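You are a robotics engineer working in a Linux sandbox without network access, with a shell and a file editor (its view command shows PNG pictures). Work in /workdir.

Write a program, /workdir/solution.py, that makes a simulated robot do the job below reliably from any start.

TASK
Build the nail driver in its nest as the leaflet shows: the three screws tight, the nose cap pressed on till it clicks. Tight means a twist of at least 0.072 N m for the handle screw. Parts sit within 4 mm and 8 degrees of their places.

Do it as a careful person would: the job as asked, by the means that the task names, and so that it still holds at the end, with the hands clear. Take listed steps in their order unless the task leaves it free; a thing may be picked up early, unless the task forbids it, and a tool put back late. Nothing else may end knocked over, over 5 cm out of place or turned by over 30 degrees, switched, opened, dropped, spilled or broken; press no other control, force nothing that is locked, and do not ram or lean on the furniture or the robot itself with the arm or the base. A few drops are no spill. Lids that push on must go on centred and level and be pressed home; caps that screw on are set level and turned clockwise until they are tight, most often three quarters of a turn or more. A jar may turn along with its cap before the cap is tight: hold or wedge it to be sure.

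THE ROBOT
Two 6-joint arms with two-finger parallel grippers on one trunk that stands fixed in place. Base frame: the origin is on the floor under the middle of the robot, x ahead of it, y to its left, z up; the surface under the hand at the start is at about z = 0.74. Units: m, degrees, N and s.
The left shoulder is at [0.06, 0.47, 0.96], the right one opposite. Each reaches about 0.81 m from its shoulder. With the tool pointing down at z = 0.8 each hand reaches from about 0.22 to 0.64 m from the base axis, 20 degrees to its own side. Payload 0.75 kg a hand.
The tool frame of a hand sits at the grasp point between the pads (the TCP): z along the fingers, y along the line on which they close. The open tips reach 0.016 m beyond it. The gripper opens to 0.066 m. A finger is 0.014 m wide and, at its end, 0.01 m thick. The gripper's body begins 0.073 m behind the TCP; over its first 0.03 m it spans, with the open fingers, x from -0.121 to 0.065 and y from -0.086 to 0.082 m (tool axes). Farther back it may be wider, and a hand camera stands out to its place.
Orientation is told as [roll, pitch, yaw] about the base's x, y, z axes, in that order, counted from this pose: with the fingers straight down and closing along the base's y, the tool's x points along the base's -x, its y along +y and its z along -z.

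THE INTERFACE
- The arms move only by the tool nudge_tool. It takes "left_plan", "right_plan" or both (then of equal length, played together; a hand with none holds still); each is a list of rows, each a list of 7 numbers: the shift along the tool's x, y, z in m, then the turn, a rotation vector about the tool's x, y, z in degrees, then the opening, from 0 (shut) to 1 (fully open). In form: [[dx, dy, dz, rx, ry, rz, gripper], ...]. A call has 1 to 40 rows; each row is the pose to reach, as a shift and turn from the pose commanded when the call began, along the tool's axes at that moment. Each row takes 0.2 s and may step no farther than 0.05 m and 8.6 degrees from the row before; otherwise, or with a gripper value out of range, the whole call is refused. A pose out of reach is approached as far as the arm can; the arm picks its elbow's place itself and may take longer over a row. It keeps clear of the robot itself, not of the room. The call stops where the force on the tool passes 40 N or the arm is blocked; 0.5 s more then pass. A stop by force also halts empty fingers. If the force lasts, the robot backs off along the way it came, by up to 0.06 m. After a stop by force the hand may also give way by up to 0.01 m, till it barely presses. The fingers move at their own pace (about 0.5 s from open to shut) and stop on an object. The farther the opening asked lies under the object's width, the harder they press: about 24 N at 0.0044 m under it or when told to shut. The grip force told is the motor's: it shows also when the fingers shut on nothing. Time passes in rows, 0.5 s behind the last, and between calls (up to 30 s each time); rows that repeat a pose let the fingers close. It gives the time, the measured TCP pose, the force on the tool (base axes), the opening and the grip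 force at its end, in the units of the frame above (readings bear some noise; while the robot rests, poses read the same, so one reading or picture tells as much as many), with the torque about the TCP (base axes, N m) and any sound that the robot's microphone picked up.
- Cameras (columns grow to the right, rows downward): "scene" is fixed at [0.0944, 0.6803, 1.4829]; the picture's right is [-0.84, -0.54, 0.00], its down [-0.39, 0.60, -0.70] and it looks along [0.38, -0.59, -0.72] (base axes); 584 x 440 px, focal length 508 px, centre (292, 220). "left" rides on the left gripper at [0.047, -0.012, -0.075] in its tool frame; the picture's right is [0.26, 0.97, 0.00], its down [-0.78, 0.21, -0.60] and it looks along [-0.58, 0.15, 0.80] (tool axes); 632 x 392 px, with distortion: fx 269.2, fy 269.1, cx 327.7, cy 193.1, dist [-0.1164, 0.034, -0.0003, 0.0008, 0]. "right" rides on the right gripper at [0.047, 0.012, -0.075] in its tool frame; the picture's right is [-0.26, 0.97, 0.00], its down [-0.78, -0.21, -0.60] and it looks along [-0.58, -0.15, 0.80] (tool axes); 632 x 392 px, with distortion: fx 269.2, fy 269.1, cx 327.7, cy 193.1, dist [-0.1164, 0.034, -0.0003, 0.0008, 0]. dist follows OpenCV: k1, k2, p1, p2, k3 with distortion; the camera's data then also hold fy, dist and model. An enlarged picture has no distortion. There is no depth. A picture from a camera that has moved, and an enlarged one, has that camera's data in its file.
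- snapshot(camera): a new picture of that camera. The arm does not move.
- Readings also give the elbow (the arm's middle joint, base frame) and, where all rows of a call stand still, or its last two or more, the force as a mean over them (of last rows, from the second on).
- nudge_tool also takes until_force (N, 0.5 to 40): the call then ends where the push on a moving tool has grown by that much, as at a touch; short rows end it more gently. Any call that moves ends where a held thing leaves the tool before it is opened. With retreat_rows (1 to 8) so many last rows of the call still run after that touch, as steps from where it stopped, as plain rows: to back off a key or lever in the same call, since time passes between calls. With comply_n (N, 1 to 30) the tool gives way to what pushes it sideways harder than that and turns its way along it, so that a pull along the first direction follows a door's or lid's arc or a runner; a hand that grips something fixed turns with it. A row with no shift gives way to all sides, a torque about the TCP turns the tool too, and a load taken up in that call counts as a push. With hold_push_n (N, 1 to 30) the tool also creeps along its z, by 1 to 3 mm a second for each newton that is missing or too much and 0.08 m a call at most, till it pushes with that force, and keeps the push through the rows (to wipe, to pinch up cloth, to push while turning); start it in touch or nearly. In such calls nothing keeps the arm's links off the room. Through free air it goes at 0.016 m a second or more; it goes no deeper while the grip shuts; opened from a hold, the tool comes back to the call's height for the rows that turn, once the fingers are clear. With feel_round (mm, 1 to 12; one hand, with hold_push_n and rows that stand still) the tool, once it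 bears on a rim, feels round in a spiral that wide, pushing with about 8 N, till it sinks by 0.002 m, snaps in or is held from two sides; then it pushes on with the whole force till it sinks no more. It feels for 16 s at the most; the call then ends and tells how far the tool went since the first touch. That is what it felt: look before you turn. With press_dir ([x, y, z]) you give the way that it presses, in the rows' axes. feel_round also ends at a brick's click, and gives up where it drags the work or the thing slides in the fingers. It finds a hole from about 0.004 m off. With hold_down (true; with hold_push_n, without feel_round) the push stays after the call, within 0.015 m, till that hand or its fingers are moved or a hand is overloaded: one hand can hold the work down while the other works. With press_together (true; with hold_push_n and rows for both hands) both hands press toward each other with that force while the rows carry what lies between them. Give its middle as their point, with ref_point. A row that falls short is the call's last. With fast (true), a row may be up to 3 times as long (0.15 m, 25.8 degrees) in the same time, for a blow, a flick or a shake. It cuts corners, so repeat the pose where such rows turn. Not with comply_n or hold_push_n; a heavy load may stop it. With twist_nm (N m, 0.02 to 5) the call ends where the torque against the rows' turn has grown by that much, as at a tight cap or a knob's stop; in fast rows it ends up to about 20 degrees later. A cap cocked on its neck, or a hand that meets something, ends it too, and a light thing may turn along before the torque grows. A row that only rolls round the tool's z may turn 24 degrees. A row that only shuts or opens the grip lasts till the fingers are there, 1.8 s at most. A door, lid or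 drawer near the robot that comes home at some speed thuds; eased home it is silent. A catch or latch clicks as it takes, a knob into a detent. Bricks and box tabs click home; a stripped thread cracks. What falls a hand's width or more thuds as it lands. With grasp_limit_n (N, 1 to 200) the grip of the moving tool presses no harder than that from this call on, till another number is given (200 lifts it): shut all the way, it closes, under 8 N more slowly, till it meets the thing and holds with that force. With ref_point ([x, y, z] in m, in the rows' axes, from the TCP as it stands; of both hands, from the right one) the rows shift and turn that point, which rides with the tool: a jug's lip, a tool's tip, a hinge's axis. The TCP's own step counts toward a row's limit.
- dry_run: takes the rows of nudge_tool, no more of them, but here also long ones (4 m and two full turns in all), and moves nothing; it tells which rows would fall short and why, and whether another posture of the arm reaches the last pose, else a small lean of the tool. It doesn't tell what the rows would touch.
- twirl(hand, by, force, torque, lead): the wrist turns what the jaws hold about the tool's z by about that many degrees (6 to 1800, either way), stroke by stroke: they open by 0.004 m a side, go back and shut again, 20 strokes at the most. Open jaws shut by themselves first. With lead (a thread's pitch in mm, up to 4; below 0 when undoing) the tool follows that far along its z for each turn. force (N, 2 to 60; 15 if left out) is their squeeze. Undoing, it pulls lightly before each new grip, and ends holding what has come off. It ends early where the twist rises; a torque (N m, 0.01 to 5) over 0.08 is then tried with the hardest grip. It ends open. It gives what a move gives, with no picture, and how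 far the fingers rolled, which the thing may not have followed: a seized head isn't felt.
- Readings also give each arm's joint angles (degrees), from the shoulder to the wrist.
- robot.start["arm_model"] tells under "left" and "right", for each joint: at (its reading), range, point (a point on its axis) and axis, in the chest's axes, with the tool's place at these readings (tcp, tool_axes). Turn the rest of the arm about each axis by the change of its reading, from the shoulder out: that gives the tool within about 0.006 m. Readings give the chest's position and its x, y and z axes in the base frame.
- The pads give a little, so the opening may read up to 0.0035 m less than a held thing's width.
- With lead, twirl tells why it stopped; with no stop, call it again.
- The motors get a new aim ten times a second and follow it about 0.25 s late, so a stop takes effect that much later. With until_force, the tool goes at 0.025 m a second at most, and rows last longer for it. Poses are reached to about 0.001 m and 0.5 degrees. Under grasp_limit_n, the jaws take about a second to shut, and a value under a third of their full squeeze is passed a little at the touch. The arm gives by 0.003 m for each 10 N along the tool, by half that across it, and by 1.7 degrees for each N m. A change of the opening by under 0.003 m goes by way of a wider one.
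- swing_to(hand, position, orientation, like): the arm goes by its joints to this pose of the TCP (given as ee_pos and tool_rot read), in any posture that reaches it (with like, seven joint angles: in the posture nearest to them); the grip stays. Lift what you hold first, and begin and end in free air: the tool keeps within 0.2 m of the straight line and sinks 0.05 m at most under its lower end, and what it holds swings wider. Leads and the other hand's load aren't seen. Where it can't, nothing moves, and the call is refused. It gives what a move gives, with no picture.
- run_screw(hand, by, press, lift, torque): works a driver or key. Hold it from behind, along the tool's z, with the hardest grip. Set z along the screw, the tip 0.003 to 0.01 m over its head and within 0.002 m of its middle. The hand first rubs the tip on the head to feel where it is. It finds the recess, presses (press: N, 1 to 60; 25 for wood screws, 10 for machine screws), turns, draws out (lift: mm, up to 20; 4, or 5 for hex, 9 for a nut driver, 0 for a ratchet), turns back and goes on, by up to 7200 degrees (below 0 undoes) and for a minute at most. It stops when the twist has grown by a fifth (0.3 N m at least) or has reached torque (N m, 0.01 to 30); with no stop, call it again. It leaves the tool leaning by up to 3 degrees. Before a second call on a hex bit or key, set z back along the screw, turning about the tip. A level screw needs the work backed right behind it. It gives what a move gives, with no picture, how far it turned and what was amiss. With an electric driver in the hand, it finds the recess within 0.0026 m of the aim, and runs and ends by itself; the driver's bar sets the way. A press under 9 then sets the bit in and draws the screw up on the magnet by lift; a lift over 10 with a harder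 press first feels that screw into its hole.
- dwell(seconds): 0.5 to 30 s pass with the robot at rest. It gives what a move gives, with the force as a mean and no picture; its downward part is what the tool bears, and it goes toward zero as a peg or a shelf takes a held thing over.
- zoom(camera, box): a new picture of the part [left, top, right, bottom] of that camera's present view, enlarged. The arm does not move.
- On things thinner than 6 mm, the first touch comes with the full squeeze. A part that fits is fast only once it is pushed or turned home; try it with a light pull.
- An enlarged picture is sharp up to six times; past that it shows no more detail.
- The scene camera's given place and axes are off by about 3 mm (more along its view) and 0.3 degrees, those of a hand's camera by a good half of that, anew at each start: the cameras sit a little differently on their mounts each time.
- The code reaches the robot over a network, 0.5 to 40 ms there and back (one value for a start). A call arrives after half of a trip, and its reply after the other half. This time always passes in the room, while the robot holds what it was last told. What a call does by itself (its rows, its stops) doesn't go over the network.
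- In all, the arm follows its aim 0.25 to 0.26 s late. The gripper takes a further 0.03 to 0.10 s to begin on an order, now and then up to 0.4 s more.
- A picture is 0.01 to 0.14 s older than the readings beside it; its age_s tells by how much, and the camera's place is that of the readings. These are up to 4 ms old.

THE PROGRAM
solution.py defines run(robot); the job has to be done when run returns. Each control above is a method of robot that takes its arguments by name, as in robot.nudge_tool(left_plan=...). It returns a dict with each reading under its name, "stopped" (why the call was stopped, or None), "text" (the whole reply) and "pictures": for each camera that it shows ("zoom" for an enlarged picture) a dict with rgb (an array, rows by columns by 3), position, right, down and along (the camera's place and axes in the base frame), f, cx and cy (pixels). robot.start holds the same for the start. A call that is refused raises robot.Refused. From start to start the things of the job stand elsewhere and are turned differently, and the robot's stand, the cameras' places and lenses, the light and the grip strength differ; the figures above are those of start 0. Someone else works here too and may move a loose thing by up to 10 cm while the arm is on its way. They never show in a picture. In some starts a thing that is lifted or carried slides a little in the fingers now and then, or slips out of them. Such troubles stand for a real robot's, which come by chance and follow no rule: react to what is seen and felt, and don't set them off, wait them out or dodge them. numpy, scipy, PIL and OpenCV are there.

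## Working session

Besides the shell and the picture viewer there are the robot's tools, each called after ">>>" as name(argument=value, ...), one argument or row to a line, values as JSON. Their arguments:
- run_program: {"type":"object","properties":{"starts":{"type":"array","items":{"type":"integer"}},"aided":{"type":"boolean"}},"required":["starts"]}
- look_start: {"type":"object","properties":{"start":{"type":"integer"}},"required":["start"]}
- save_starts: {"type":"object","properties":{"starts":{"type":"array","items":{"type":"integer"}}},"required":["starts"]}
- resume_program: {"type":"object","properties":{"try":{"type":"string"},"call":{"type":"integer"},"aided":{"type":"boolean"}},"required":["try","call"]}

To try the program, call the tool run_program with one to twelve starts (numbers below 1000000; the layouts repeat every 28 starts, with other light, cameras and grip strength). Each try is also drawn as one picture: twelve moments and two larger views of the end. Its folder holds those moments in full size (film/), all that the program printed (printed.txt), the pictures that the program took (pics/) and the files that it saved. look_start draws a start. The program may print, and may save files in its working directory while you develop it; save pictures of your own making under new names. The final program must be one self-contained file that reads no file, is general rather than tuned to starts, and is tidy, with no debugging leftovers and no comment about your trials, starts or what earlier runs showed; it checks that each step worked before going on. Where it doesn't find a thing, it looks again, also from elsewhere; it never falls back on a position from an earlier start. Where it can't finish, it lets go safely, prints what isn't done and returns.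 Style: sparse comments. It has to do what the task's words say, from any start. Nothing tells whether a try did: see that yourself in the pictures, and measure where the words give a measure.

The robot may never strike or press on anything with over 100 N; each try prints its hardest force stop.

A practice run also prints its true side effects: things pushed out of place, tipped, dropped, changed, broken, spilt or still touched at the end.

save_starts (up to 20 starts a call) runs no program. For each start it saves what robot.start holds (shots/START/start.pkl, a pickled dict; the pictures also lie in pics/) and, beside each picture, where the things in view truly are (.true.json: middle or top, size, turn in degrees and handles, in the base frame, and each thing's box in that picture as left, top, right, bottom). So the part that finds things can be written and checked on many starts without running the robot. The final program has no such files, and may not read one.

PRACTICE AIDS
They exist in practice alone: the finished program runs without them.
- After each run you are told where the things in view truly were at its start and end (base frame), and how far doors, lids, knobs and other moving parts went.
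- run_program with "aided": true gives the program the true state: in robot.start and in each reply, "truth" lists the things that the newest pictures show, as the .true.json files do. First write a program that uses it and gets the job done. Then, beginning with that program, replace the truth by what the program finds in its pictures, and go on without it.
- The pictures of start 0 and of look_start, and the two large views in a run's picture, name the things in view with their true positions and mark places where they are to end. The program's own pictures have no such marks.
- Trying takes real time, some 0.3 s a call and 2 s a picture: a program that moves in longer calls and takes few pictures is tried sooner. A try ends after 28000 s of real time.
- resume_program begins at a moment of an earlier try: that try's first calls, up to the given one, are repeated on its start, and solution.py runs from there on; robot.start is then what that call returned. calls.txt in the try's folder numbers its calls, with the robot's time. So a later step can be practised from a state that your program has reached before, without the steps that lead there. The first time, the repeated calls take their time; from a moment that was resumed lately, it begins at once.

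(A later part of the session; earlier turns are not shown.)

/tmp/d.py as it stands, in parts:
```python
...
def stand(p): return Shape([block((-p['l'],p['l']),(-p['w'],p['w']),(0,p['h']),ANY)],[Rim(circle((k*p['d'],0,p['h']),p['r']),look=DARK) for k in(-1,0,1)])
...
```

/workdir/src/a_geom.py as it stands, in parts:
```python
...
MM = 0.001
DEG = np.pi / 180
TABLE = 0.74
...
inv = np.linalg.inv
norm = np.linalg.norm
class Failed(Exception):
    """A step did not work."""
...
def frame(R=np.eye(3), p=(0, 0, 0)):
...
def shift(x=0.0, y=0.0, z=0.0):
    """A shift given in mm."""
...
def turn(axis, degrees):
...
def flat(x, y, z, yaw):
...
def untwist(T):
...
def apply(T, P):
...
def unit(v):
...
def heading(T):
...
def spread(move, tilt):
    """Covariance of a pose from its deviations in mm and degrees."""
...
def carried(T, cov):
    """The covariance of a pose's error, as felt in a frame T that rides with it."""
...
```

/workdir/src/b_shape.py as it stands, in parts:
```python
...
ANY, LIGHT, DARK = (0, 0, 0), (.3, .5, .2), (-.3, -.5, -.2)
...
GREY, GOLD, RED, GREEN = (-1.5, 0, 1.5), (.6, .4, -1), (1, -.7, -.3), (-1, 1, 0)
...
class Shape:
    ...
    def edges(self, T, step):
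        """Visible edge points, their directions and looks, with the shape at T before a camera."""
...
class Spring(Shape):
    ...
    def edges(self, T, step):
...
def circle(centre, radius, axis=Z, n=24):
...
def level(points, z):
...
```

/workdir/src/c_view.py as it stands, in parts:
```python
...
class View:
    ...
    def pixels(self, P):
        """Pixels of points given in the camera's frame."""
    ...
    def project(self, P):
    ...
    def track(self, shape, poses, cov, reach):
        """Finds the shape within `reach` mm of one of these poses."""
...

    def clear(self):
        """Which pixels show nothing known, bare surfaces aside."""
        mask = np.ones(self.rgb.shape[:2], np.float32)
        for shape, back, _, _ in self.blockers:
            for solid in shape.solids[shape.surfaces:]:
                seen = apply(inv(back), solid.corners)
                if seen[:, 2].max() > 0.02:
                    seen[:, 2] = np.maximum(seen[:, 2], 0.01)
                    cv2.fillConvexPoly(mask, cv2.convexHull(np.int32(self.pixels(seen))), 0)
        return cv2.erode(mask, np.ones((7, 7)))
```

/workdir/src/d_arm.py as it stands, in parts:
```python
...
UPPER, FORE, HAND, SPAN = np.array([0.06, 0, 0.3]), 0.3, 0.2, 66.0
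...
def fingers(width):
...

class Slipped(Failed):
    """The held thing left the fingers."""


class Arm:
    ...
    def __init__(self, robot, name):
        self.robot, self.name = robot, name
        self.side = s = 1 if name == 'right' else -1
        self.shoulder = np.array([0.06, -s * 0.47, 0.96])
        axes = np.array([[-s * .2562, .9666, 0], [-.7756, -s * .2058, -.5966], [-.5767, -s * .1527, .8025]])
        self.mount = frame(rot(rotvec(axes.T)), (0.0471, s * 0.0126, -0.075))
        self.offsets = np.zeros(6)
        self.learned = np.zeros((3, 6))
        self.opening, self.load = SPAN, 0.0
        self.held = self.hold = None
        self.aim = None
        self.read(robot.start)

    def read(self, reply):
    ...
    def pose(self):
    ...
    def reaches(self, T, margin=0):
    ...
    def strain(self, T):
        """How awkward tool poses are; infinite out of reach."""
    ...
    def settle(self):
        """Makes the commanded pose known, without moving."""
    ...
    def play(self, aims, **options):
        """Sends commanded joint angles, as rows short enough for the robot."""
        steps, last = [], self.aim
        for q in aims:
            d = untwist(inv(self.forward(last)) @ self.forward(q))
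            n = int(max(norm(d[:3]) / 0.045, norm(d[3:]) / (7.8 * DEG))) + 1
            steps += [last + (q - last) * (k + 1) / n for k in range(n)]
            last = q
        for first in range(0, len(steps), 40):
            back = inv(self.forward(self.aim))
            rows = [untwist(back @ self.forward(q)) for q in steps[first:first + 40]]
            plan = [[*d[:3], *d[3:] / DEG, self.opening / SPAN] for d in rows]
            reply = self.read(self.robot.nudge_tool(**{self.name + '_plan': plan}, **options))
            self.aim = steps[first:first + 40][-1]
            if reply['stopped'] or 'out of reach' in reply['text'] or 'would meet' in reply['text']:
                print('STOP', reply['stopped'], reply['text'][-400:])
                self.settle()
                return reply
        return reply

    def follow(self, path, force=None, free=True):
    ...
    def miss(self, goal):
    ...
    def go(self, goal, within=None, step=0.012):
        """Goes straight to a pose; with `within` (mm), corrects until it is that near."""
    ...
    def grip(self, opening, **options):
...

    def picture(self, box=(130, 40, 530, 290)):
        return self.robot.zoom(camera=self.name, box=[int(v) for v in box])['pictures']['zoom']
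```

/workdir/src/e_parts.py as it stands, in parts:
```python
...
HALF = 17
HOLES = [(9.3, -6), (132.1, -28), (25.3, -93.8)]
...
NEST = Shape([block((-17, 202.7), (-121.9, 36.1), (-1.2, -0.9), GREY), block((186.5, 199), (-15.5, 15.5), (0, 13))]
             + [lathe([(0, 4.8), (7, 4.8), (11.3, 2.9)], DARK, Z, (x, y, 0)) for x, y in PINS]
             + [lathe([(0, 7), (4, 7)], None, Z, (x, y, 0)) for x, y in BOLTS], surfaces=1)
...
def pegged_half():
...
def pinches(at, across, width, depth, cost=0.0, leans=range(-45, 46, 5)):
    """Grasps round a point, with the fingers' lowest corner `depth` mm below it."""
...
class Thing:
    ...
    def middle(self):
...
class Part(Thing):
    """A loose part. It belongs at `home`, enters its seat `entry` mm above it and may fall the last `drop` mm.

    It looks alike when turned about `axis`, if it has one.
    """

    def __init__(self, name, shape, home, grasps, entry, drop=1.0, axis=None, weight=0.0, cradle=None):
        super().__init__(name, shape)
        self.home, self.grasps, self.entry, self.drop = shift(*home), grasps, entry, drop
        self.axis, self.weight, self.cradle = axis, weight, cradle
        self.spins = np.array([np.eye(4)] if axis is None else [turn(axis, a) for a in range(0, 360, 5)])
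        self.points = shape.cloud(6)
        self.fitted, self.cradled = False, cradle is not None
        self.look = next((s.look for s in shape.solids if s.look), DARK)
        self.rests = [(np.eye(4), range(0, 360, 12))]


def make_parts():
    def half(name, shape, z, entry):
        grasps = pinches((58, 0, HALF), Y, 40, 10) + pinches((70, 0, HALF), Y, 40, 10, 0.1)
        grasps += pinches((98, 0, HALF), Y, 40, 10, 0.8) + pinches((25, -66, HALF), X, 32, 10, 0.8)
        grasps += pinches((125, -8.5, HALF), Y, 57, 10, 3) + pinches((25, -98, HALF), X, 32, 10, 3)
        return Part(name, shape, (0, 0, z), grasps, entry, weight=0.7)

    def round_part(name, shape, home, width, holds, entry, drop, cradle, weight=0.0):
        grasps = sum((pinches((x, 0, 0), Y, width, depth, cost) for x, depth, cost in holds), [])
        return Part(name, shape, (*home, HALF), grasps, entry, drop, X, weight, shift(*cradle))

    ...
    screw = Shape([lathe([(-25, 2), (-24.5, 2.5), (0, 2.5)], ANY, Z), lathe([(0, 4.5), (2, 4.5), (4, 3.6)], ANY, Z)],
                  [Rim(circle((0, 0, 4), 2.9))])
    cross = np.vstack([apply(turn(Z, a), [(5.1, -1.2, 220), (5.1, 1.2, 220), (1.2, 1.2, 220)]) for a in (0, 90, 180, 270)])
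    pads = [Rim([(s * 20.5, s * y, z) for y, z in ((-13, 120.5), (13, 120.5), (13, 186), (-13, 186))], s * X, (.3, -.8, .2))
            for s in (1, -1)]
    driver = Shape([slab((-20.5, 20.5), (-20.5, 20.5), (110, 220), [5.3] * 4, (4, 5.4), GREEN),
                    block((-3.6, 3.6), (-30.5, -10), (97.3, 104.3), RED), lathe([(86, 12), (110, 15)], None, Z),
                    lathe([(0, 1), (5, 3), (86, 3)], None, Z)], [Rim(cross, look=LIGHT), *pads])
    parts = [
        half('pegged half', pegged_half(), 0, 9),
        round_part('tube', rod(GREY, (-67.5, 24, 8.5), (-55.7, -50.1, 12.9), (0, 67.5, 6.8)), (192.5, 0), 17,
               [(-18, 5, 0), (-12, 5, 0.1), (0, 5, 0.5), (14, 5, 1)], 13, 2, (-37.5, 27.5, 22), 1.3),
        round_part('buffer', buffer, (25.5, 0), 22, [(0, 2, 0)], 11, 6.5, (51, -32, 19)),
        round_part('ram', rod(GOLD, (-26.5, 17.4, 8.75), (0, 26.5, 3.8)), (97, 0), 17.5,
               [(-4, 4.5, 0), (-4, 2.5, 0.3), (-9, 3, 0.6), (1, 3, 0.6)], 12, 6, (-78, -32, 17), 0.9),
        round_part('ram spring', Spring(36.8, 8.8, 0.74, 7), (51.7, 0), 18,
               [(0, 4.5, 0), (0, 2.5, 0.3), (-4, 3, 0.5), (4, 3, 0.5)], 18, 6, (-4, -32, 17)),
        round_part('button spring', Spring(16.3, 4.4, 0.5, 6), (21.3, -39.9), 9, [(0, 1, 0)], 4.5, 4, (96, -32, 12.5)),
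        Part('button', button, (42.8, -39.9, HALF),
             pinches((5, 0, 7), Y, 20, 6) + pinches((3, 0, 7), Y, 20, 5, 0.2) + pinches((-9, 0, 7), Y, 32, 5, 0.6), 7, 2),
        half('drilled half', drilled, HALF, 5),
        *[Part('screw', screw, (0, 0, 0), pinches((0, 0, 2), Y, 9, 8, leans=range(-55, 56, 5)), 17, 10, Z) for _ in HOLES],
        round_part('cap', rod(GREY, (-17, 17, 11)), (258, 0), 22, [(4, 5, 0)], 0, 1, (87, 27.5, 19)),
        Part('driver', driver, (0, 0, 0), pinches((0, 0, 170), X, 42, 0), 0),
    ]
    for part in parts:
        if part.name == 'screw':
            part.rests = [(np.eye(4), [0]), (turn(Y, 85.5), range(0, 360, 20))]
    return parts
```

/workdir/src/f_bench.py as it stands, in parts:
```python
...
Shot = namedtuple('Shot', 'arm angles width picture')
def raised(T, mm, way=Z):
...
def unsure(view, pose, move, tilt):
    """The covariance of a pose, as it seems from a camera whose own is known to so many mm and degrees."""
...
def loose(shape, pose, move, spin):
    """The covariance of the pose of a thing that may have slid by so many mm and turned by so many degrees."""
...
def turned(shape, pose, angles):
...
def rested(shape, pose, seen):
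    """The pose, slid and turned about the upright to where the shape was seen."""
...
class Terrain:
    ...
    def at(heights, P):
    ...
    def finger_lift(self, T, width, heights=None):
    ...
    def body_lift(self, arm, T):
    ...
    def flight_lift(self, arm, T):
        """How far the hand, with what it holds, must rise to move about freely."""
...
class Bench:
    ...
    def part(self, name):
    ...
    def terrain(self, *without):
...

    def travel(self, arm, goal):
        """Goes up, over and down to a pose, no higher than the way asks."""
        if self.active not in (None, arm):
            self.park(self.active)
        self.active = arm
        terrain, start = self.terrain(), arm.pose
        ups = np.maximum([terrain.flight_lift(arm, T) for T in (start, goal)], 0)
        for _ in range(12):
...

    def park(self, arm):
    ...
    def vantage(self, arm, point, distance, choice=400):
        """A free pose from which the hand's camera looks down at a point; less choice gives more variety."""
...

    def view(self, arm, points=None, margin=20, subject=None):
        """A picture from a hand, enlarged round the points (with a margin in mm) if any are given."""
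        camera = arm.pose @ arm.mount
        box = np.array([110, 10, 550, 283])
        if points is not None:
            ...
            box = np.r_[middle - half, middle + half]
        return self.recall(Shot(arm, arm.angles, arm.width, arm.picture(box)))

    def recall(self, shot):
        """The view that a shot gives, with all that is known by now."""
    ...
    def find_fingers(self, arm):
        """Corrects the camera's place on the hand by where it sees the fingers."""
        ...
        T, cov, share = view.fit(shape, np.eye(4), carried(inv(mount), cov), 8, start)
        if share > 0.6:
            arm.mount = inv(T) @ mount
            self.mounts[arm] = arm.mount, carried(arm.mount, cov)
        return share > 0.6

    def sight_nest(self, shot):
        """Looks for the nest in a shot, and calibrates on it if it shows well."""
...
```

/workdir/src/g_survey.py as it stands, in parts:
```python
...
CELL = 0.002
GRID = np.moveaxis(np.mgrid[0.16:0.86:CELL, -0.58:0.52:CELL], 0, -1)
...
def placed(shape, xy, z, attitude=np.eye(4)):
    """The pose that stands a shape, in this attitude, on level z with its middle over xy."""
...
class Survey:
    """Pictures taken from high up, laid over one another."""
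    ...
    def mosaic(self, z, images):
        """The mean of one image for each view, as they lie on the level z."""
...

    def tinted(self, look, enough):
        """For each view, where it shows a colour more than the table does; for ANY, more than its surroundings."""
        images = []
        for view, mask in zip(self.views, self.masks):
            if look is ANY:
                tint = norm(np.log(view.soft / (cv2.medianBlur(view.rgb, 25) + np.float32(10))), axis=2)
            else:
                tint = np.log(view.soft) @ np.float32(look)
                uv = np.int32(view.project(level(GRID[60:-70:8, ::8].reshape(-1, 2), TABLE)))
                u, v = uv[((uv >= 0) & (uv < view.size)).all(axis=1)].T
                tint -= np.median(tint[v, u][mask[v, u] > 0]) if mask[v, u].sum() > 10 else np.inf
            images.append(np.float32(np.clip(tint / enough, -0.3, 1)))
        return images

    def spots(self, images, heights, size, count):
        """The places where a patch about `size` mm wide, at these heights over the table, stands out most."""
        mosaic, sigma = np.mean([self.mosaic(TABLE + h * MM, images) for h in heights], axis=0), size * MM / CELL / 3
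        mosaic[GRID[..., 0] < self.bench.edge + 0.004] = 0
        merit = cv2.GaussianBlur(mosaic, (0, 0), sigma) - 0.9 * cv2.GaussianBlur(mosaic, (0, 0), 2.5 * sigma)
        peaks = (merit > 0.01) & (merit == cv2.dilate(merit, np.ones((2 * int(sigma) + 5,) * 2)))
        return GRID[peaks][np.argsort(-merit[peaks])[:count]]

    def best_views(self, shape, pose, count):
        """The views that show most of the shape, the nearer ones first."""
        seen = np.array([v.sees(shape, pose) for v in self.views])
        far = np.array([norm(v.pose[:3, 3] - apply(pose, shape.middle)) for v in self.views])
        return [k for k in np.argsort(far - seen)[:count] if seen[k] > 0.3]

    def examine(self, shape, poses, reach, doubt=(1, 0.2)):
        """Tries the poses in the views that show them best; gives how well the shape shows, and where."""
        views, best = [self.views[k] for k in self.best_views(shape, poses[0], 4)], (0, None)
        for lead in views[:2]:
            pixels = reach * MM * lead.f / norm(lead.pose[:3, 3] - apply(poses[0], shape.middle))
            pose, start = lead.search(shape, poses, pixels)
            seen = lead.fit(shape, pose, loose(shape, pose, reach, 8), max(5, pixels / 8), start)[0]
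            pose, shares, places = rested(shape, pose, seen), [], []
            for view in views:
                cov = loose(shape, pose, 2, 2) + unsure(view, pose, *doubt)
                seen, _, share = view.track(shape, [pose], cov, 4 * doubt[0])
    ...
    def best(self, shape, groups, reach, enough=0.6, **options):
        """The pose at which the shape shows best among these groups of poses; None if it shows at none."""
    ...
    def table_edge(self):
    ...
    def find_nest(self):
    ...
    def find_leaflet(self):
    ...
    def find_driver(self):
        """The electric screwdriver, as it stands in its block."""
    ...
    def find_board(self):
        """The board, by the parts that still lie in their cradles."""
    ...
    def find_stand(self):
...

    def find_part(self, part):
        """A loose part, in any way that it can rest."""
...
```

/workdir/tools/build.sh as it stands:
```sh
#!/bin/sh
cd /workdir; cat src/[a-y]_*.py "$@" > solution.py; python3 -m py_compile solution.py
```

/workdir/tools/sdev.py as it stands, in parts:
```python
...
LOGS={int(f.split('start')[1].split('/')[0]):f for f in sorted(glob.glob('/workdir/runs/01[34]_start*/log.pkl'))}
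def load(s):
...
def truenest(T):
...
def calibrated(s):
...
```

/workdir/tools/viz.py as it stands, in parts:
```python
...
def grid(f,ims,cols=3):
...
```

```bash
cd /workdir; cat > /tmp/t2.py <<'E'
exec(open('tools/sdev.py').read())
def specks(S):
    out=[]
    for v,mask in zip(S.views,S.masks):
        odd=np.log(v.soft/(cv2.medianBlur(v.rgb,25)+np.float32(10)))
        plate=np.zeros(mask.shape,np.uint8)
        seen=apply(inv(v.pose)@S.bench.nest.pose,NEST.solids[0].corners)
        if seen[:,2].min()>.02: cv2.fillConvexPoly(plate,cv2.convexHull(np.int32(v.pixels(seen))),1)
        k=np.ones((11,11));inner,outer=cv2.erode(plate,k),1-cv2.dilate(plate,k)
        mask*=inner+outer
        out.append(np.float32(np.clip(np.where(inner,norm(odd,axis=2)/.5,odd@np.float32(GREY)/.35)-.15,0,1)))
    return out
ims=[]
for s in (list(LOGS) if len(sys.argv)<2 else map(int,sys.argv[1:])):
    B,T=calibrated(s);t=time.time();D=B.nest.pose@inv(truenest(T))
    for th,p in zip(B.things,pickle.load(open('/tmp/poses%d.pkl'%s,'rb'))): th.pose=p
    B.edge=B.nest.pose[0,3]-.168;txt=str(s)
    S=Survey(B,B.shots);part=B.part('screw');terrain=B.terrain();images=specks(S)
    tr=np.array([apply(D,u['centre'])[:2] for u in T['handle screw']])
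    m=np.mean([S.mosaic(TABLE+h*MM,images) for h in(12,20,28)],0)
    im=cv2.cvtColor(np.uint8(np.clip(m*400,0,255)),cv2.COLOR_GRAY2RGB)
    for xy in tr: cv2.circle(im,tuple(np.int32((xy-GRID[0,0])/CELL)[::-1].tolist()),10,(255,0,0))
    ims.append(im[::-1,::-1])
grid('/tmp/m.png',ims,3)
E
python3 /tmp/t2.py 28 29 35 36 43 44 49 52 39
```

```text
(no output)
```

View /tmp/m.png

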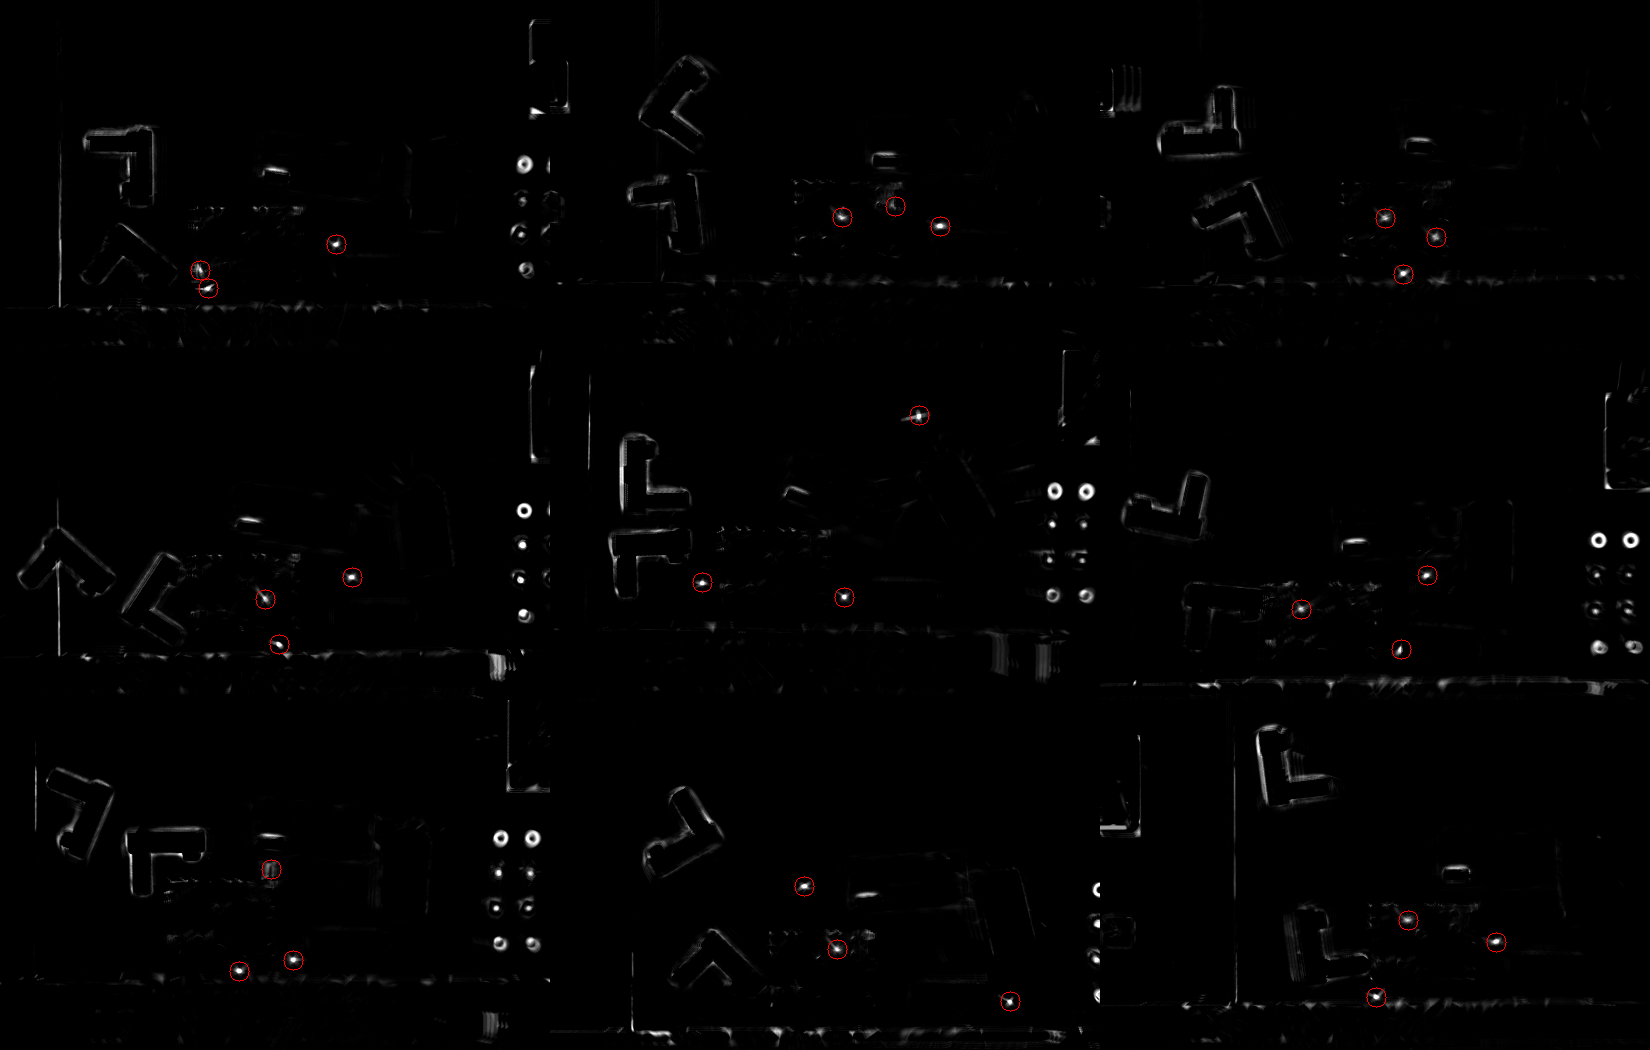

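```bash
cd /workdir; python3 - <<'E'
s=open('src/g_survey.py').read()
a=s.index("    def tinted(");b=s.index("    def best_views")
s=s[:a]+'''    def tinted(self, look, enough):
        """For each view, how much more than the table it shows a colour."""
        images = []
        for view, mask in zip(self.views, self.masks):
            tint = np.log(view.soft) @ np.float32(look)
            uv = np.int32(view.project(level(GRID[60:-70:4, ::4].reshape(-1, 2), TABLE)))
            u, v = uv[((uv >= 0) & (uv < view.size)).all(axis=1)].T
            table = (mask * (1 - self.plate(view)))[v, u] > 0
            tint -= np.median(tint[v, u][table]) if table.sum() > 10 else np.inf
            images.append(np.float32(np.clip(tint / enough, -0.3, 1)))
        return images

    def plate(self, view):
        nest = self.bench.nest.pose
        return view.covered([] if nest is None else [(NEST.solids[0], inv(view.pose) @ nest)])

    def specks(self):
        """For each view, where something small is greyer than the wood round it, or unlike the nest's plate."""
        images, band = [], np.ones((11, 11))
        for view, grey in zip(self.views, self.tinted(GREY, 0.35)):
            wide = 2 * int(0.011 * view.f / (view.pose[2, 3] - TABLE)) + 1
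            odd = np.log(view.soft / (cv2.medianBlur(view.rgb, wide) + np.float32(10)))
            on_wood = np.minimum(odd @ np.float32(GREY) / 0.35, grey) * (1 - cv2.dilate(self.plate(view), band))
            images.append(np.clip(on_wood + 2 * norm(odd, axis=2) * cv2.erode(self.plate(view), band) - 0.15, 0, 1))
        return images

    def spots(self, images, heights, size, count):
        """The places where a patch about `size` mm wide, at these heights over the table, stands out most."""
        mosaic, sigma = np.mean([self.mosaic(TABLE + h * MM, images) for h in heights], axis=0), size * MM / CELL / 3
        n = 2 * int(size) + 9
        mosaic -= np.maximum(*[cv2.morphologyEx(mosaic, cv2.MORPH_OPEN, np.ones(line)) for line in ((1, n), (n, 1))])
        merit = cv2.GaussianBlur(mosaic, (0, 0), sigma) - 0.9 * cv2.GaussianBlur(mosaic, (0, 0), 2.5 * sigma)
        peaks = (merit > 0.01) & (merit == cv2.dilate(merit, np.ones((2 * int(sigma) + 5,) * 2))) & self.bench.on_table(GRID)
        order = np.argsort(-merit[peaks])[:count]
        self.merits = merit[peaks][order]
        return GRID[peaks][order]

'''+s[b:]
a=s.index("    def find_part(")
s=s[:a]+'''    def candidates(self, part, count):
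        """Where a loose part may be, in any way that it can rest: groups of poses, the likeliest first."""
        terrain, groups = self.bench.terrain(part), []
        images = self.specks() if part.look is ANY else self.tinted(part.look, 0.6)
        for attitude, angles in part.rests:
            *sides, height = np.ptp(apply(attitude, part.shape.corners), axis=0) / MM
            heights = [0.45 * height, 0.7 * height, height] if height > 25 else [0.7 * height]
            for xy, merit in zip(self.spots(images, heights, 0.8 * np.sqrt(np.prod(sides)), count), self.merits):
                ground = terrain.at(terrain.exact, xy)
                ground = ground if ground < TABLE + 0.009 else TABLE
                groups.append((merit, turned(part.shape, placed(part.shape, xy, ground, attitude), angles)))
        groups.sort(key=lambda g: -g[0])
        self.merits = [g[0] for g in groups]
        return [poses for _, poses in groups]

    def find_part(self, part):
        return self.best(part.shape, self.candidates(part, 5), 8 + 0.25 * np.ptp(part.shape.corners) / MM, 0.6)
'''
open('src/g_survey.py','w').write(s)
s=open('src/c_view.py').read()
a=s.index("    def clear(")
s=s[:a]+'''    def covered(self, solids):
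        """The pixels that (solid, pose before the camera) pairs cover."""
        mask = np.zeros(self.rgb.shape[:2], np.float32)
        for solid, T in solids:
            seen = apply(T, solid.corners)
            if seen[:, 2].max() > 0.02:
                seen[:, 2] = np.maximum(seen[:, 2], 0.01)
                cv2.fillConvexPoly(mask, cv2.convexHull(np.int32(self.pixels(seen))), 1)
        return mask

    def clear(self):
        """The pixels that show nothing known, bare surfaces aside."""
        known = [(solid, inv(back)) for shape, back, _, _ in self.blockers for solid in shape.solids[shape.surfaces:]]
        return 1 - cv2.dilate(self.covered(known), np.ones((7, 7)))
'''
open('src/c_view.py','w').write(s)
s=open('src/f_bench.py').read()
s=s.replace('''    def travel(self''','''    def on_table(self, xy):
        """Whether places lie on this station's part of the table."""
        if self.nest.pose is None:
            return xy[..., 0] > self.edge
        return (xy[..., 0] > self.edge + 0.006) & (abs(xy[..., 1] - self.nest.middle[1] + 0.035) < 0.47)

    def travel(self''')
open('src/f_bench.py','w').write(s)
E
cat > /tmp/t2.py <<'E'
exec(open('tools/sdev.py').read())
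for s in (list(LOGS) if len(sys.argv)<2 else map(int,sys.argv[1:])):
    B,T=calibrated(s);t=time.time();D=B.nest.pose@inv(truenest(T))
    for th,p in zip(B.things,pickle.load(open('/tmp/poses%d.pkl'%s,'rb'))): th.pose=p
    S=Survey(B,B.shots);B.edge=S.table_edge();txt='%d'%s;part=B.part('screw')
    tr=np.array([apply(D,u['centre'])[:2] for u in T['handle screw']])
    G=S.candidates(part,5)
    for g,m in zip(G,S.merits):
            sc,P=S.examine(part.shape,g,12)
            if P is None: txt+=' [none]';continue
            xy=apply(P,part.shape.middle)[:2];e=norm(tr-xy,axis=1).min()/MM;k='L' if len(g)>1 else 'S'
            txt+=' *%s%.2f/%.2f e%.0f'%(k,m,sc,e) if e<8 else ' (%s%.2f/%.2f %.0f,%.0f)'%(k,m,sc,*xy/MM)
    print(txt,'%.0fs'%(time.time()-t),flush=True)
E
export OMP_NUM_THREADS=1 OPENBLAS_NUM_THREADS=1; (python3 /tmp/t2.py 28 29 30 31 32 35 36 > /tmp/o1 &  python3 /tmp/t2.py 39 43 44 49 52 55 > /tmp/o2; wait); cat /tmp/o1 /tmp/o2
```

```text
28 *S0.34/0.72 e1 *S0.30/0.83 e1 *S0.26/0.70 e7 (L0.23/0.48 356,-156) *L0.17/0.50 e2 *L0.16/0.64 e6 (L0.06/0.57 419,-75) (L0.06/0.55 376,399) (S0.05/0.51 379,398) (S0.04/0.69 437,-2) 7s
29 *S0.35/0.93 e0 (L0.27/0.49 399,-262) (S0.25/0.58 434,-65) (L0.18/0.54 427,-73) *S0.11/0.72 e6 (L0.10/0.43 445,-151) (S0.06/0.55 452,-142) (S0.06/0.63 381,15) (L0.06/0.68 500,-170) (L0.05/0.47 372,-41) 6s
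30 *S0.37/0.81 e0 *S0.25/0.84 e0 (L0.25/0.65 311,-219) *S0.24/0.92 e1 (L0.20/0.45 337,-90) *L0.19/0.68 e1 (S0.15/0.15 731,-260) (L0.12/0.20 743,-253) (L0.09/0.60 446,-178) *S0.07/0.93 e1 4s
31 *S0.38/0.79 e1 *S0.37/0.89 e2 *S0.33/0.81 e1 (L0.31/0.49 640,-304) (L0.25/0.52 402,-165) *L0.17/0.44 e8 (L0.10/0.54 485,-125) (L0.05/0.48 485,-92) (S0.05/0.48 476,-125) (S0.03/0.60 486,37) 5s
32 *S0.40/0.86 e1 *S0.28/0.99 e1 (L0.28/0.44 582,-400) *S0.27/0.93 e1 (L0.20/0.42 382,-18) *L0.19/0.40 e8 (L0.07/0.48 442,-128) *S0.07/0.44 e6 (S0.05/0.46 401,-93) (L0.05/0.41 397,-101) 4s
35 *S0.36/0.89 e1 (L0.26/0.45 325,-85) *S0.23/0.88 e1 *S0.18/0.72 e1 (L0.18/0.44 375,-157) (L0.17/0.54 432,-57) (L0.06/0.55 474,-177) (S0.05/0.24 311,-473) (S0.04/0.54 446,-134) (L0.04/0.55 367,-186) 5s
36 *S0.36/0.83 e1 *S0.35/0.54 e1 *S0.25/0.84 e1 (L0.25/0.43 281,-36) (L0.25/0.54 416,-180) *L0.19/0.59 e6 (L0.09/0.25 434,401) (L0.08/0.48 425,-71) (S0.08/0.59 441,410) (S0.05/0.46 323,401) 4s
39 *S0.37/0.88 e1 *S0.33/0.84 e0 *L0.26/0.46 e4 *L0.25/0.58 e4 *S0.22/0.79 e0 (L0.20/0.45 428,-90) (S0.06/0.58 391,-119) (S0.06/0.39 246,251) (L0.05/0.45 401,-116) (L0.05/0.54 412,-193) 7s
43 *S0.35/0.77 e2 *S0.34/0.87 e0 *S0.31/0.81 e1 (L0.27/0.36 729,-230) *L0.23/0.39 e6 (L0.22/0.52 375,-65) *S0.10/0.81 e1 (L0.09/0.42 384,168) (L0.08/0.49 729,-231) (S0.08/0.32 300,198) 5s
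44 *S0.32/0.82 e1 *S0.30/0.87 e1 *S0.24/0.88 e1 (L0.21/0.56 418,-130) *L0.19/0.47 e5 (L0.16/0.56 258,-95) (L0.12/0.48 267,172) (L0.08/0.58 365,-23) (S0.07/0.22 190,-95) (S0.05/0.54 375,-22) 5s
49 *S0.36/0.86 e1 *S0.35/0.80 e0 *L0.26/0.94 e6 (L0.25/0.54 329,45) (L0.24/0.50 350,-62) (S0.10/0.39 530,-16) (L0.07/0.66 385,186) (L0.06/0.64 471,-21) (S0.06/0.12 682,448) (S0.05/0.13 689,449) 4s
52 *S0.36/0.81 e2 *S0.32/0.63 e2 *S0.28/0.89 e1 *L0.26/0.42 e6 *L0.21/0.33 e1 *L0.20/0.38 e8 (S0.19/0.18 201,349) (L0.12/0.25 212,350) (L0.11/0.40 378,-130) (S0.07/0.62 333,183) 4s
55 *S0.37/0.82 e0 *S0.36/0.82 e0 *L0.32/0.43 e1 (L0.28/0.39 369,-292) (L0.06/0.72 308,251) (S0.06/0.39 319,249) (L0.05/0.47 463,-186) (S0.05/0.47 381,-80) (S0.05/0.50 450,-182) (L0.05/0.41 375,-88) 4s
```

```bash
cd /workdir
cat > src/h_search.py <<'E'

class Searcher(Bench):
    """Looks round the table."""

    def shoot(self, arm, point, distance, choice=400, points=None, margin=20):
        """Goes to look at a point and takes a shot; None if the arm cannot get a view of it."""
        pose = self.vantage(arm, np.asarray(point), distance, choice)
        if pose is None:
            return None
        arm.opening = SPAN
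        self.travel(arm, pose)
        return self.shot(arm, points, margin)

    def nearer(self, point):
        return min(self.arms, key=lambda a: norm(a.shoulder - point) - 0.04 * (a is self.active))

    def overview(self, jog=0.0):
        spots = [(x + jog, y + jog, TABLE) for k, y in enumerate(np.arange(0.36, -0.5, -0.16))
                 for x in (0.32, 0.48, 0.64)[::(-1) ** k]] + [(0.52, -0.45 + jog, 0.85), (0.45, -0.3 + jog, 0.85)]
        shots = [self.shoot(self.left if y > -0.03 else self.right, (x, y, z), 0.39) for x, y, z in spots]
        return [shot for shot in shots if shot]

    def first_look(self):
        """Calibrates the cameras and the arms, and finds everything."""
        for arm in self.arms:
            arm.settle()
            self.find_fingers(arm)
        self.park(self.right)
        driver = self.part('driver')
        for jog in (0, 0.05, -0.05):
            self.shots += self.overview(jog)
            survey = Survey(self, self.shots)
            if self.nest.pose is None:
                self.edge = survey.table_edge()
                self.nest.pose = survey.find_nest()
            if self.nest.pose is None:
                continue
            for k in survey.best_views(NEST, self.nest.pose, 12):
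                self.sight_nest(self.shots[k])
            survey = Survey(self, self.shots)
            self.leaflet.pose, driver.pose = survey.find_leaflet(), survey.find_driver()
            if self.leaflet.pose is not None and driver.pose is not None:
                break
        if self.nest.pose is None or driver.pose is None:
            raise Failed('the nest or the screwdriver was not found')
        if self.leaflet.pose is None:
            self.leaflet.pose = flat(self.nest.middle[0] + 0.25, self.nest.middle[1], TABLE, 0)
        self.rack.pose, self.floor = driver.pose, TABLE + 0.09
        for arm in (self.right, self.left):
            self.tune(arm)
        self.take_stock(self.shots)
        self.floor = TABLE + 0.04

    def tune(self, arm):
        """Finishes an arm's calibration with near views of the nest."""
        for distance in np.linspace(0.28, 0.19, 6):
            shot = self.shoot(arm, self.nest.middle, distance, 12, apply(self.nest.pose, NEST.corners), 15)
            if shot:
                self.shots.append(shot)
                self.sight_nest(shot)
                self.find_fingers(arm) if not arm.aligned else None

    def take_stock(self, shots):
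        """Finds all that is missing in these shots."""
        if self.rack.pose is None or self.part('driver').pose is None:
            self.rack.pose = self.part('driver').pose = Survey(self, shots).find_driver()
        if self.board.pose is None and any(p.cradled for p in self.parts):
            self.board.pose = Survey(self, shots).find_board()
        for part in self.parts:
            if part.pose is None and part.cradled:
                part.pose = None if self.board.pose is None else self.board.pose @ part.cradle
            elif part.pose is None and part.name not in ('screw', 'driver'):
                part.pose = Survey(self, shots).find_part(part)
        if self.stand.pose is None:
            self.stand.pose = Survey(self, shots).find_stand()
        missing = [p for p in self.parts if p.name == 'screw' and p.pose is None]
        for poses in Survey(self, shots).candidates(missing[0], 7) if missing else ():
            middle = apply(poses[0], missing[0].shape.middle)
            if all(p.pose is None or norm(p.middle - middle) > 0.02 for p in self.parts if p.name == 'screw'):
                missing[0].pose = self.inspect(missing[0], middle)
                missing = [p for p in missing if p.pose is None]
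                if not missing:
                    break

    def inspect(self, part, point):
        """Looks closely for a small part round a point."""
        arm = self.nearer(point)
        shots = [self.shoot(arm, point, 0.2, choice, point[None], 45) for choice in (200, 8, 8)]
        survey = Survey(self, [shot for shot in shots if shot])
        groups = [g for g in survey.candidates(part, 3) if norm(apply(g[0], part.shape.middle) - point) < 0.03] if survey.views else []
        pose = survey.best(part.shape, groups, 4, 0.62)
        log('inspect', point / MM, len(groups), survey.score if groups else 0)
        return pose
E
cat > src/i_plan.py <<'E'

# ---------------------------------------------------------------- choosing grasps

Stance = namedtuple('Stance', 'cost tool spin gap lift')
Move = namedtuple('Move', 'cost arm grasp goal pick place')


def way_out(T):
    """The steepest direction in which the fingers can leave what is between them."""
    return unit(Z - T[2, 1] * T[:3, 1])


def stance(arm, part, pose, grasp, terrain, gaps, drop=0.0):
    """The easiest way for an arm to have the part in this grasp at this pose, or up to `drop` mm over it."""
    tools = pose @ part.spins @ grasp.pose
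    costs, best = arm.strain(tools), None
    for k in np.argsort(costs)[:np.isfinite(costs).sum()]:
        if best and best.cost < costs[k]:
            break
        T = tools[k]
        if not (arm.reaches(T, 4) and arm.reaches(raised(T, 45), 2)):
            continue
        for gap in gaps:
            lift = max(terrain.finger_lift(raised(T, h, way_out(T)), grasp.width + 2 * gap) for h in (0, 8, 20)) + 1
            cost = costs[k] + 0.3 * (gaps[0] - gap) + 0.25 * max(lift, 0)
            if lift <= drop and (not best or cost < best.cost) and terrain.body_lift(arm, raised(T, max(lift, 0))) < 0:
                best = Stance(cost, T, part.spins[k], gap, max(lift, 0))
    return best


def estimates(arm, part, pose):
    """For each grasp, the least strain of holding the part at this pose."""
    grasps = np.array([g.pose for g in part.grasps])
    return arm.strain((pose @ part.spins)[:, None] @ grasps).min(axis=0)


def plan(arms, part, pose, goal, terrain, drop, limit=np.inf):
    """The easiest move of a part from a pose to a goal, or None."""
    options, best = [], None
    for arm in arms:
        least = estimates(arm, part, pose) + estimates(arm, part, goal)
        options += [(cost + g.cost, arm, g) for cost, g in zip(least, part.grasps)]
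    for least, arm, grasp in sorted(options, key=lambda o: o[0]):
        if least >= (best.cost if best else limit):
            break
        pick = stance(arm, part, pose, grasp, terrain, (min(6, (SPAN - grasp.width) / 2), 3))
        place = pick and stance(arm, part, goal, grasp, terrain, (2,), drop)
        if place and grasp.cost + pick.cost + place.cost < (best.cost if best else limit):
            best = Move(grasp.cost + pick.cost + place.cost, arm, grasp, goal, pick, place)
    return best
E
cat > src/j_hands.py <<'E'

# ---------------------------------------------------------------- moving parts

class Handler(Searcher):
    """Picks parts up and sets them in place, by sight."""

    def drift(self, view, anchors):
        """The correction of the hand's pose that the things in view ask for."""
        camera, cov, reach = view.pose, spread(1.5, 0.4), 5
        for thing in anchors:
            T = inv(camera) @ thing.pose
            prior = carried(T, cov) + loose(thing.shape, thing.pose, 0.2, 0.1)
            seen, seen_cov, share = view.track(thing.shape, [view.pose @ T], prior, reach)
            show(view, thing, seen, share)
            if share > 0.5:
                T = inv(view.pose) @ seen
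                camera, cov, reach = thing.pose @ inv(T), carried(inv(T), seen_cov), 1.5
        return camera @ inv(view.pose)

    def see_held(self, arm, view):
        """Updates how the part lies in the fingers."""
        part, hand = arm.held, arm.pose
        poses = [hand @ turn(Y, a) @ arm.hold for a in (0, -6, 6)]
        cov = carried(arm.hold, spread([2, 0.3, 2], [0.7, 4, 0.7]))
        seen, _, share = view.track(part.shape, poses, cov, 3)
        show(view, part, seen, share)
        if share > 0.45:
            log('held', part.name, '%.2f' % share, untwist(inv(hand) @ seen @ inv(arm.hold)) / U6)
            arm.hold = inv(hand) @ seen
        return share > 0.45

    def sight(self, arm, part):
        """Takes a close look at a part that is about to be picked; False if it is not there."""
        view = self.view(arm, apply(part.pose, part.shape.corners), 25)
        if part.cradled:
            drift = self.drift(view, [self.board])
            poses, reach = [inv(drift) @ part.pose], 3
            cov = spread([1.5, 0.7, 0.5], [0.1, 0.5, 0.7])
        else:
            poses, reach = turned(part.shape, part.pose, (0, -5, 5)), 8
            cov = loose(part.shape, part.pose, 4, 4) + unsure(view, part.pose, 0.7, 0.2)
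        seen, _, share = view.track(part.shape, poses, cov, reach)
        show(view, part, seen, share)
        log('sight', part.name, '%.2f' % share, untwist(inv(part.pose) @ seen) / U6)
        return seen if share > 0.4 else None

    def pick(self, part, move):
        arm, grasp, stance = move.arm, move.grasp, move.pick
        arm.opening = grasp.width + 2 * stance.gap
        terrain, way = self.terrain(), way_out(stance.tool)
        height = next((h for h in range(35, 200, 5) if terrain.flight_lift(arm, raised(stance.tool, h, way)) < 0), 200)
        self.travel(arm, raised(stance.tool, height, way))
        seen = self.sight(arm, part)
        if seen is None:
            raise Lost(part)
        pose = rested(part.shape, part.pose, seen)
        tool = pose @ stance.spin @ grasp.pose
        arm.go(raised(tool, 16, way), 1.2)
        arm.go(tool, 1.2, 0.005)
        log('pick miss', arm.miss(tool))
        arm.grip(0)
        log('width', arm.width)
        if not grasp.width - 5 < arm.width < grasp.width + 2:
            arm.grip(grasp.width + 2 * stance.gap)
            arm.go(raised(tool, height, way))
            raise Lost(part)
        hold = inv(arm.pose) @ pose @ stance.spin
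        hold = shift(y=-(hold @ grasp.pose)[1, 3] / MM) @ hold
        arm.take(part, hold)
        part.pose, part.cradled = None, False
        arm.go(raised(arm.pose, 25))

    def servo(self, arm, target, anchors, within=0.8):
        """Brings the held part to a pose by sight; gives the correction of the hand's pose there."""
        for _ in range(5):
            near = apply(arm.pose @ arm.hold, arm.held.shape.corners)
            view = self.view(arm, np.vstack([near, apply(target, arm.held.shape.corners)]), 35)
            self.see_held(arm, view)
            drift = self.drift(view, anchors)
            tool = inv(drift) @ target @ inv(arm.hold)
            log('servo', arm.miss(tool), 'drift', (apply(drift, target[:3, 3]) - target[:3, 3]) / MM)
            if norm(arm.miss(tool)) < 3 * within:
                break
            arm.go(tool, within)
        return drift

    def release(self, arm, pose):
        part, way = arm.held, way_out(arm.pose)
        arm.let_go(4)
        part.pose = pose
        arm.go(raised(arm.pose, 35, way), step=0.007)

    def insert(self, part, move, anchors):
        arm, goal = move.arm, move.goal @ move.place.spin
        along = self.nest.pose[:3, 0]
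        route = [raised(raised(goal, x, along), max(z, move.place.lift)) for x, z in part.route]
        over = raised(route[0], 6)
        self.travel(arm, over @ inv(arm.hold))
        back = inv(self.servo(arm, over, anchors))
        for k, target in enumerate(route):
            tool = back @ target @ inv(arm.hold)
            arm.go(tool, 0.7 if k == 0 else None, 0.004)
            log('route', k, arm.miss(tool) @ self.nest.pose[:3, :3])
        self.release(arm, move.goal)

    def check(self, arm, part, anchors):
        """Where a part that was just set down lies."""
        view = self.view(arm, apply(part.pose, part.shape.corners), 35)
        drift = self.drift(view, anchors)
        pose = inv(drift) @ part.pose
        cov = carried(frame(p=-part.shape.middle), spread(2, 3))
        seen, _, share = view.track(part.shape, [pose], cov, 5)
        show(view, part, seen, share)
        log('check', part.name, '%.2f' % share, untwist(inv(pose) @ seen) / U6)
        return drift @ seen
E
python3 - <<'E'
s=open('src/f_bench.py').read()
s=s.replace('''    def view(self, arm, points=None, margin=20, subject=None):
        """A picture from a hand, enlarged round the points (with a margin in mm) if any are given."""''','''    def shot(self, arm, points=None, margin=20):
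        """A picture from a hand, enlarged round the points (with a margin in mm) if any are given."""''')
s=s.replace("box = np.array([110, 10, 550, 283])","box = np.array([130, 0, 530, 248])")
s=s.replace('''        return self.recall(Shot(arm, arm.angles, arm.width, arm.picture(box)))
''','''        return Shot(arm, arm.angles, arm.width, arm.picture(box))

    def view(self, arm, points, margin):
        return self.recall(self.shot(arm, points, margin))
''')
s=s.replace("        if share > 0.6:\n            arm.mount =","        arm.aligned = share > 0.6\n        if arm.aligned:\n            arm.mount =").replace("        return share > 0.6\n","")
open('src/f_bench.py','w').write(s)
s=open('src/d_arm.py').read()
s=s.replace('''class Slipped(Failed):
    """The held thing left the fingers."""
''','''class Lost(Failed):
    """A part is not where it was thought to be, or has left the fingers."""
''')
s=s.replace("self.held = self.hold = None\n","self.held = self.hold = self.held_width = None\n        self.aligned = False\n")
s=s.replace('''                print('STOP', reply['stopped'], reply['text'][-400:])
                self.settle()
                return reply
        return reply
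''','''                log('STOP', reply['stopped'], reply['text'][-400:])
                self.settle()
                break
        if self.held and self.width < self.held_width - 3:
            part, self.held, self.load = self.held, None, 0.0
            raise Lost(part)
        return reply
''')
s=s.replace('''    def picture(self, box=(130, 40, 530, 290)):''','''    def take(self, part, hold):
        self.held, self.hold, self.held_width, self.load = part, hold, self.width, part.weight

    def let_go(self, gap):
        self.held, self.load = None, 0.0
        self.grip(self.held_width + 2 + gap)

    def picture(self, box):''')
open('src/d_arm.py','w').write(s)
s=open('src/e_parts.py').read()
s=s.replace('''It belongs at `home`, enters its seat `entry` mm above it and may fall the last `drop` mm.''','''It belongs at `home`, gets there by `route` (mm along the nest and up) and may fall `drop` mm.''')
s=s.replace("grasps, entry, drop=1.0","grasps, route, drop=1.0").replace("self.entry, self.drop = shift(*home), grasps, entry, drop","self.route, self.drop = shift(*home), grasps, route, drop")
s=s.replace("def half(name, shape, z, entry)","def half(name, shape, z, route)").replace("grasps, entry, weight=0.7","grasps, route, weight=0.7")
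s=s.replace("holds, entry, drop, cradle","holds, route, drop, cradle").replace("grasps, entry, drop, X,","grasps, route, drop, X,")
s=s.replace("pegged_half(), 0, 9)","pegged_half(), 0, [(0, 14), (0, 6), (0, -1)])").replace("(14, 5, 1)], 13, 2,","(14, 5, 1)], [(0, 13), (0, 6), (0, 0)], 2,")
s=s.replace("[(0, 2, 0)], 11, 6.5,","[(0, 2, 0)], [(2, 14), (2, 8.5), (-1.2, 8.5), (-0.7, 2)], 6.5,")
s=s.replace("(1, 3, 0.6)], 12, 6,","(1, 3, 0.6)], [(-5, 12), (-5, 0), (2, 0)], 6,")
s=s.replace("(4, 3, 0.5)], 18, 6,","(4, 3, 0.5)], [(0, 22), (0, 0)], 6,")
s=s.replace("[(0, 1, 0)], 4.5, 4,","[(0, 1, 0)], [(2.5, 8), (2.5, 1.5), (-1, 1.5)], 4,")
s=s.replace("5, 0.6), 7, 2)","5, 0.6),\n             [(4, 15), (4, 9), (0, 9), (0, 0)], 2)")
s=s.replace("drilled, HALF, 5)","drilled, HALF, [(0, 16), (0, 8), (0, -1)])")
s=s.replace("pinches((0, 0, 2), Y, 9, 8, leans=range(-55, 56, 5)), 17, 10, Z) for _ in HOLES]","screw_grasps, [(0, 28), (0, 12)], 10, Z) for at in HOLES]").replace("Part('screw', screw, (0, 0, 0),","Part('screw', screw, (*at, 2 * HALF),")
s=s.replace("[(4, 5, 0)], 0, 1,","[(4, 5, 0)], [], 1,").replace("X, 42, 0), 0)","X, 42, 0), [])")
s=s.replace("    parts = [\n","    screw_grasps = pinches((0, 0, 2), Y, 9, 6) + pinches((0, 0, 2), Y, 9, 2, 1, range(-60, 61, 5))\n    parts = [\n")
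open('src/e_parts.py','w').write(s)
E
cat > tools/harness.py <<'E'

# ---- development harness
import pickle, os, time, traceback
np.set_printoptions(precision=2,suppress=True,linewidth=200)
U6=np.r_[[MM]*3,[DEG]*3]
class Counted:
    def __init__(s,r): s.r,s.n,s.start,s.truth,s.t=r,0,r.start,[],0;s.Refused=r.Refused
    def __getattr__(s,name):
        f=getattr(s.r,name)
        def g(**k):
            out=f(**k);s.n+=1;s.t=out.get('time',s.t);s.last=out
            if out.get('truth') and out.get('pictures'): s.truth=out['truth']
            return out
        return g
DEV=dict(robot=None,view=None,im=None,k=0,t0=time.time(),out=None)
def log(*a):
    if DEV['out'] is None: DEV['out']=open('log.txt','w')
    print('%d %.0fs'%(DEV['robot'].n if DEV['robot'] else 0,time.time()-DEV['t0']),*a,file=DEV['out'],flush=True)
def show(view,thing,pose,share):
    if DEV['view'] is not view:
        DEV['view']=view;DEV['k']=0;DEV['name']='v%04d'%DEV['robot'].n
        DEV['im']=np.clip(view.rgb*float(min(2.2,110/np.median(view.rgb[...,0]))),0,255).astype(np.uint8)
        DEV['rec']=dict(rgb=cv2.imencode('.png',view.rgb)[1],f=view.f,centre=view.centre,pose=view.pose,fits=[],
            blockers=[(next((t.name for t in DEV['B'].things if t.shape is s),float(abs(s.solids[0].corners[:,1]).min()*2000-.2)),view.pose@inv(b)) for s,b,_,_ in view.blockers])
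    im=DEV['im'];col=[(0,255,0),(0,255,255),(255,255,0),(255,0,255)][DEV['k']%4];DEV['k']+=1
    for p in view.edges(thing.shape,inv(view.pose)@pose,4)[1]: im[int(round(p[1])),int(round(p[0]))]=col
    cv2.putText(im,'%s %.2f'%(thing.name,share),(3,14+14*DEV['k']),0,.45,col,1)
    cv2.imwrite(DEV['name']+'.png',im[...,::-1]);DEV['rec']['fits'].append((thing.name,pose,share));pickle.dump(DEV['rec'],open(DEV['name']+'.pkl','wb'))
def checkpoint(B,name):
    st=dict(things=[{k:v for k,v in t.__dict__.items() if k in('pose','fitted','cradled','state')} for t in B.things],
      arms=[{k:(B.things.index(v) if k=='held' and v else v) for k,v in a.__dict__.items() if k!='robot'} for a in B.arms],
      B={k:v for k,v in B.__dict__.items() if k in('floor','edge','random','memo')},active=B.active and B.active.name,n=B.robot.n)
    pickle.dump(st,open('state_%s.pkl'%name,'wb'));log('CHECKPOINT',name)
def restore(B,f):
    st=pickle.load(open(f,'rb'))
    for t,d in zip(B.things,st['things']): t.__dict__.update(d)
    for a,d in zip(B.arms,st['arms']):
        a.__dict__.update(d)
        if d['held'] is not None: a.held=B.things[d['held']]
    B.__dict__.update(st['B']);B.active=st['active'] and getattr(B,st['active']);B.robot.n=st['n']
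def begin(robot,cls):
    DEV['robot']=robot=Counted(robot);DEV['t0']=time.time();DEV['B']=B=cls(robot);return B
E
cat > /tmp/x1.py <<'E'
def run(robot):
    B=begin(robot,Handler)
    try:
        B.first_look()
        for t in B.things: log(t.name,None if t.pose is None else (t.middle/MM,round(heading(t.pose)/DEG)))
        log(B.left.offsets/DEG,B.right.offsets/DEG,[sum(q[0] is a for q in B.sightings) for a in B.arms])
        checkpoint(B,'looked')
        half=B.parts[0]
        for part in B.parts[:8]:
            move=plan(B.arms,part,part.pose,B.nest.pose@part.home,B.terrain(part),part.drop)
            log('PLAN',part.name,move and (move.arm.name,round(move.cost,2),move.pick.gap,round(move.place.lift,1)))
            anchors=[B.nest]+[half]*(part is not half)
            B.pick(part,move);B.insert(part,move,anchors)
            seen=B.check(move.arm,part,anchors)
            if part is half: half.pose=rested(half.shape,half.pose,seen)
            checkpoint(B,part.name.replace(' ','_'))
    except Exception:
        log(traceback.format_exc())
E
tools/build.sh tools/harness.py /tmp/x1.py
```

```text
(no output)
```

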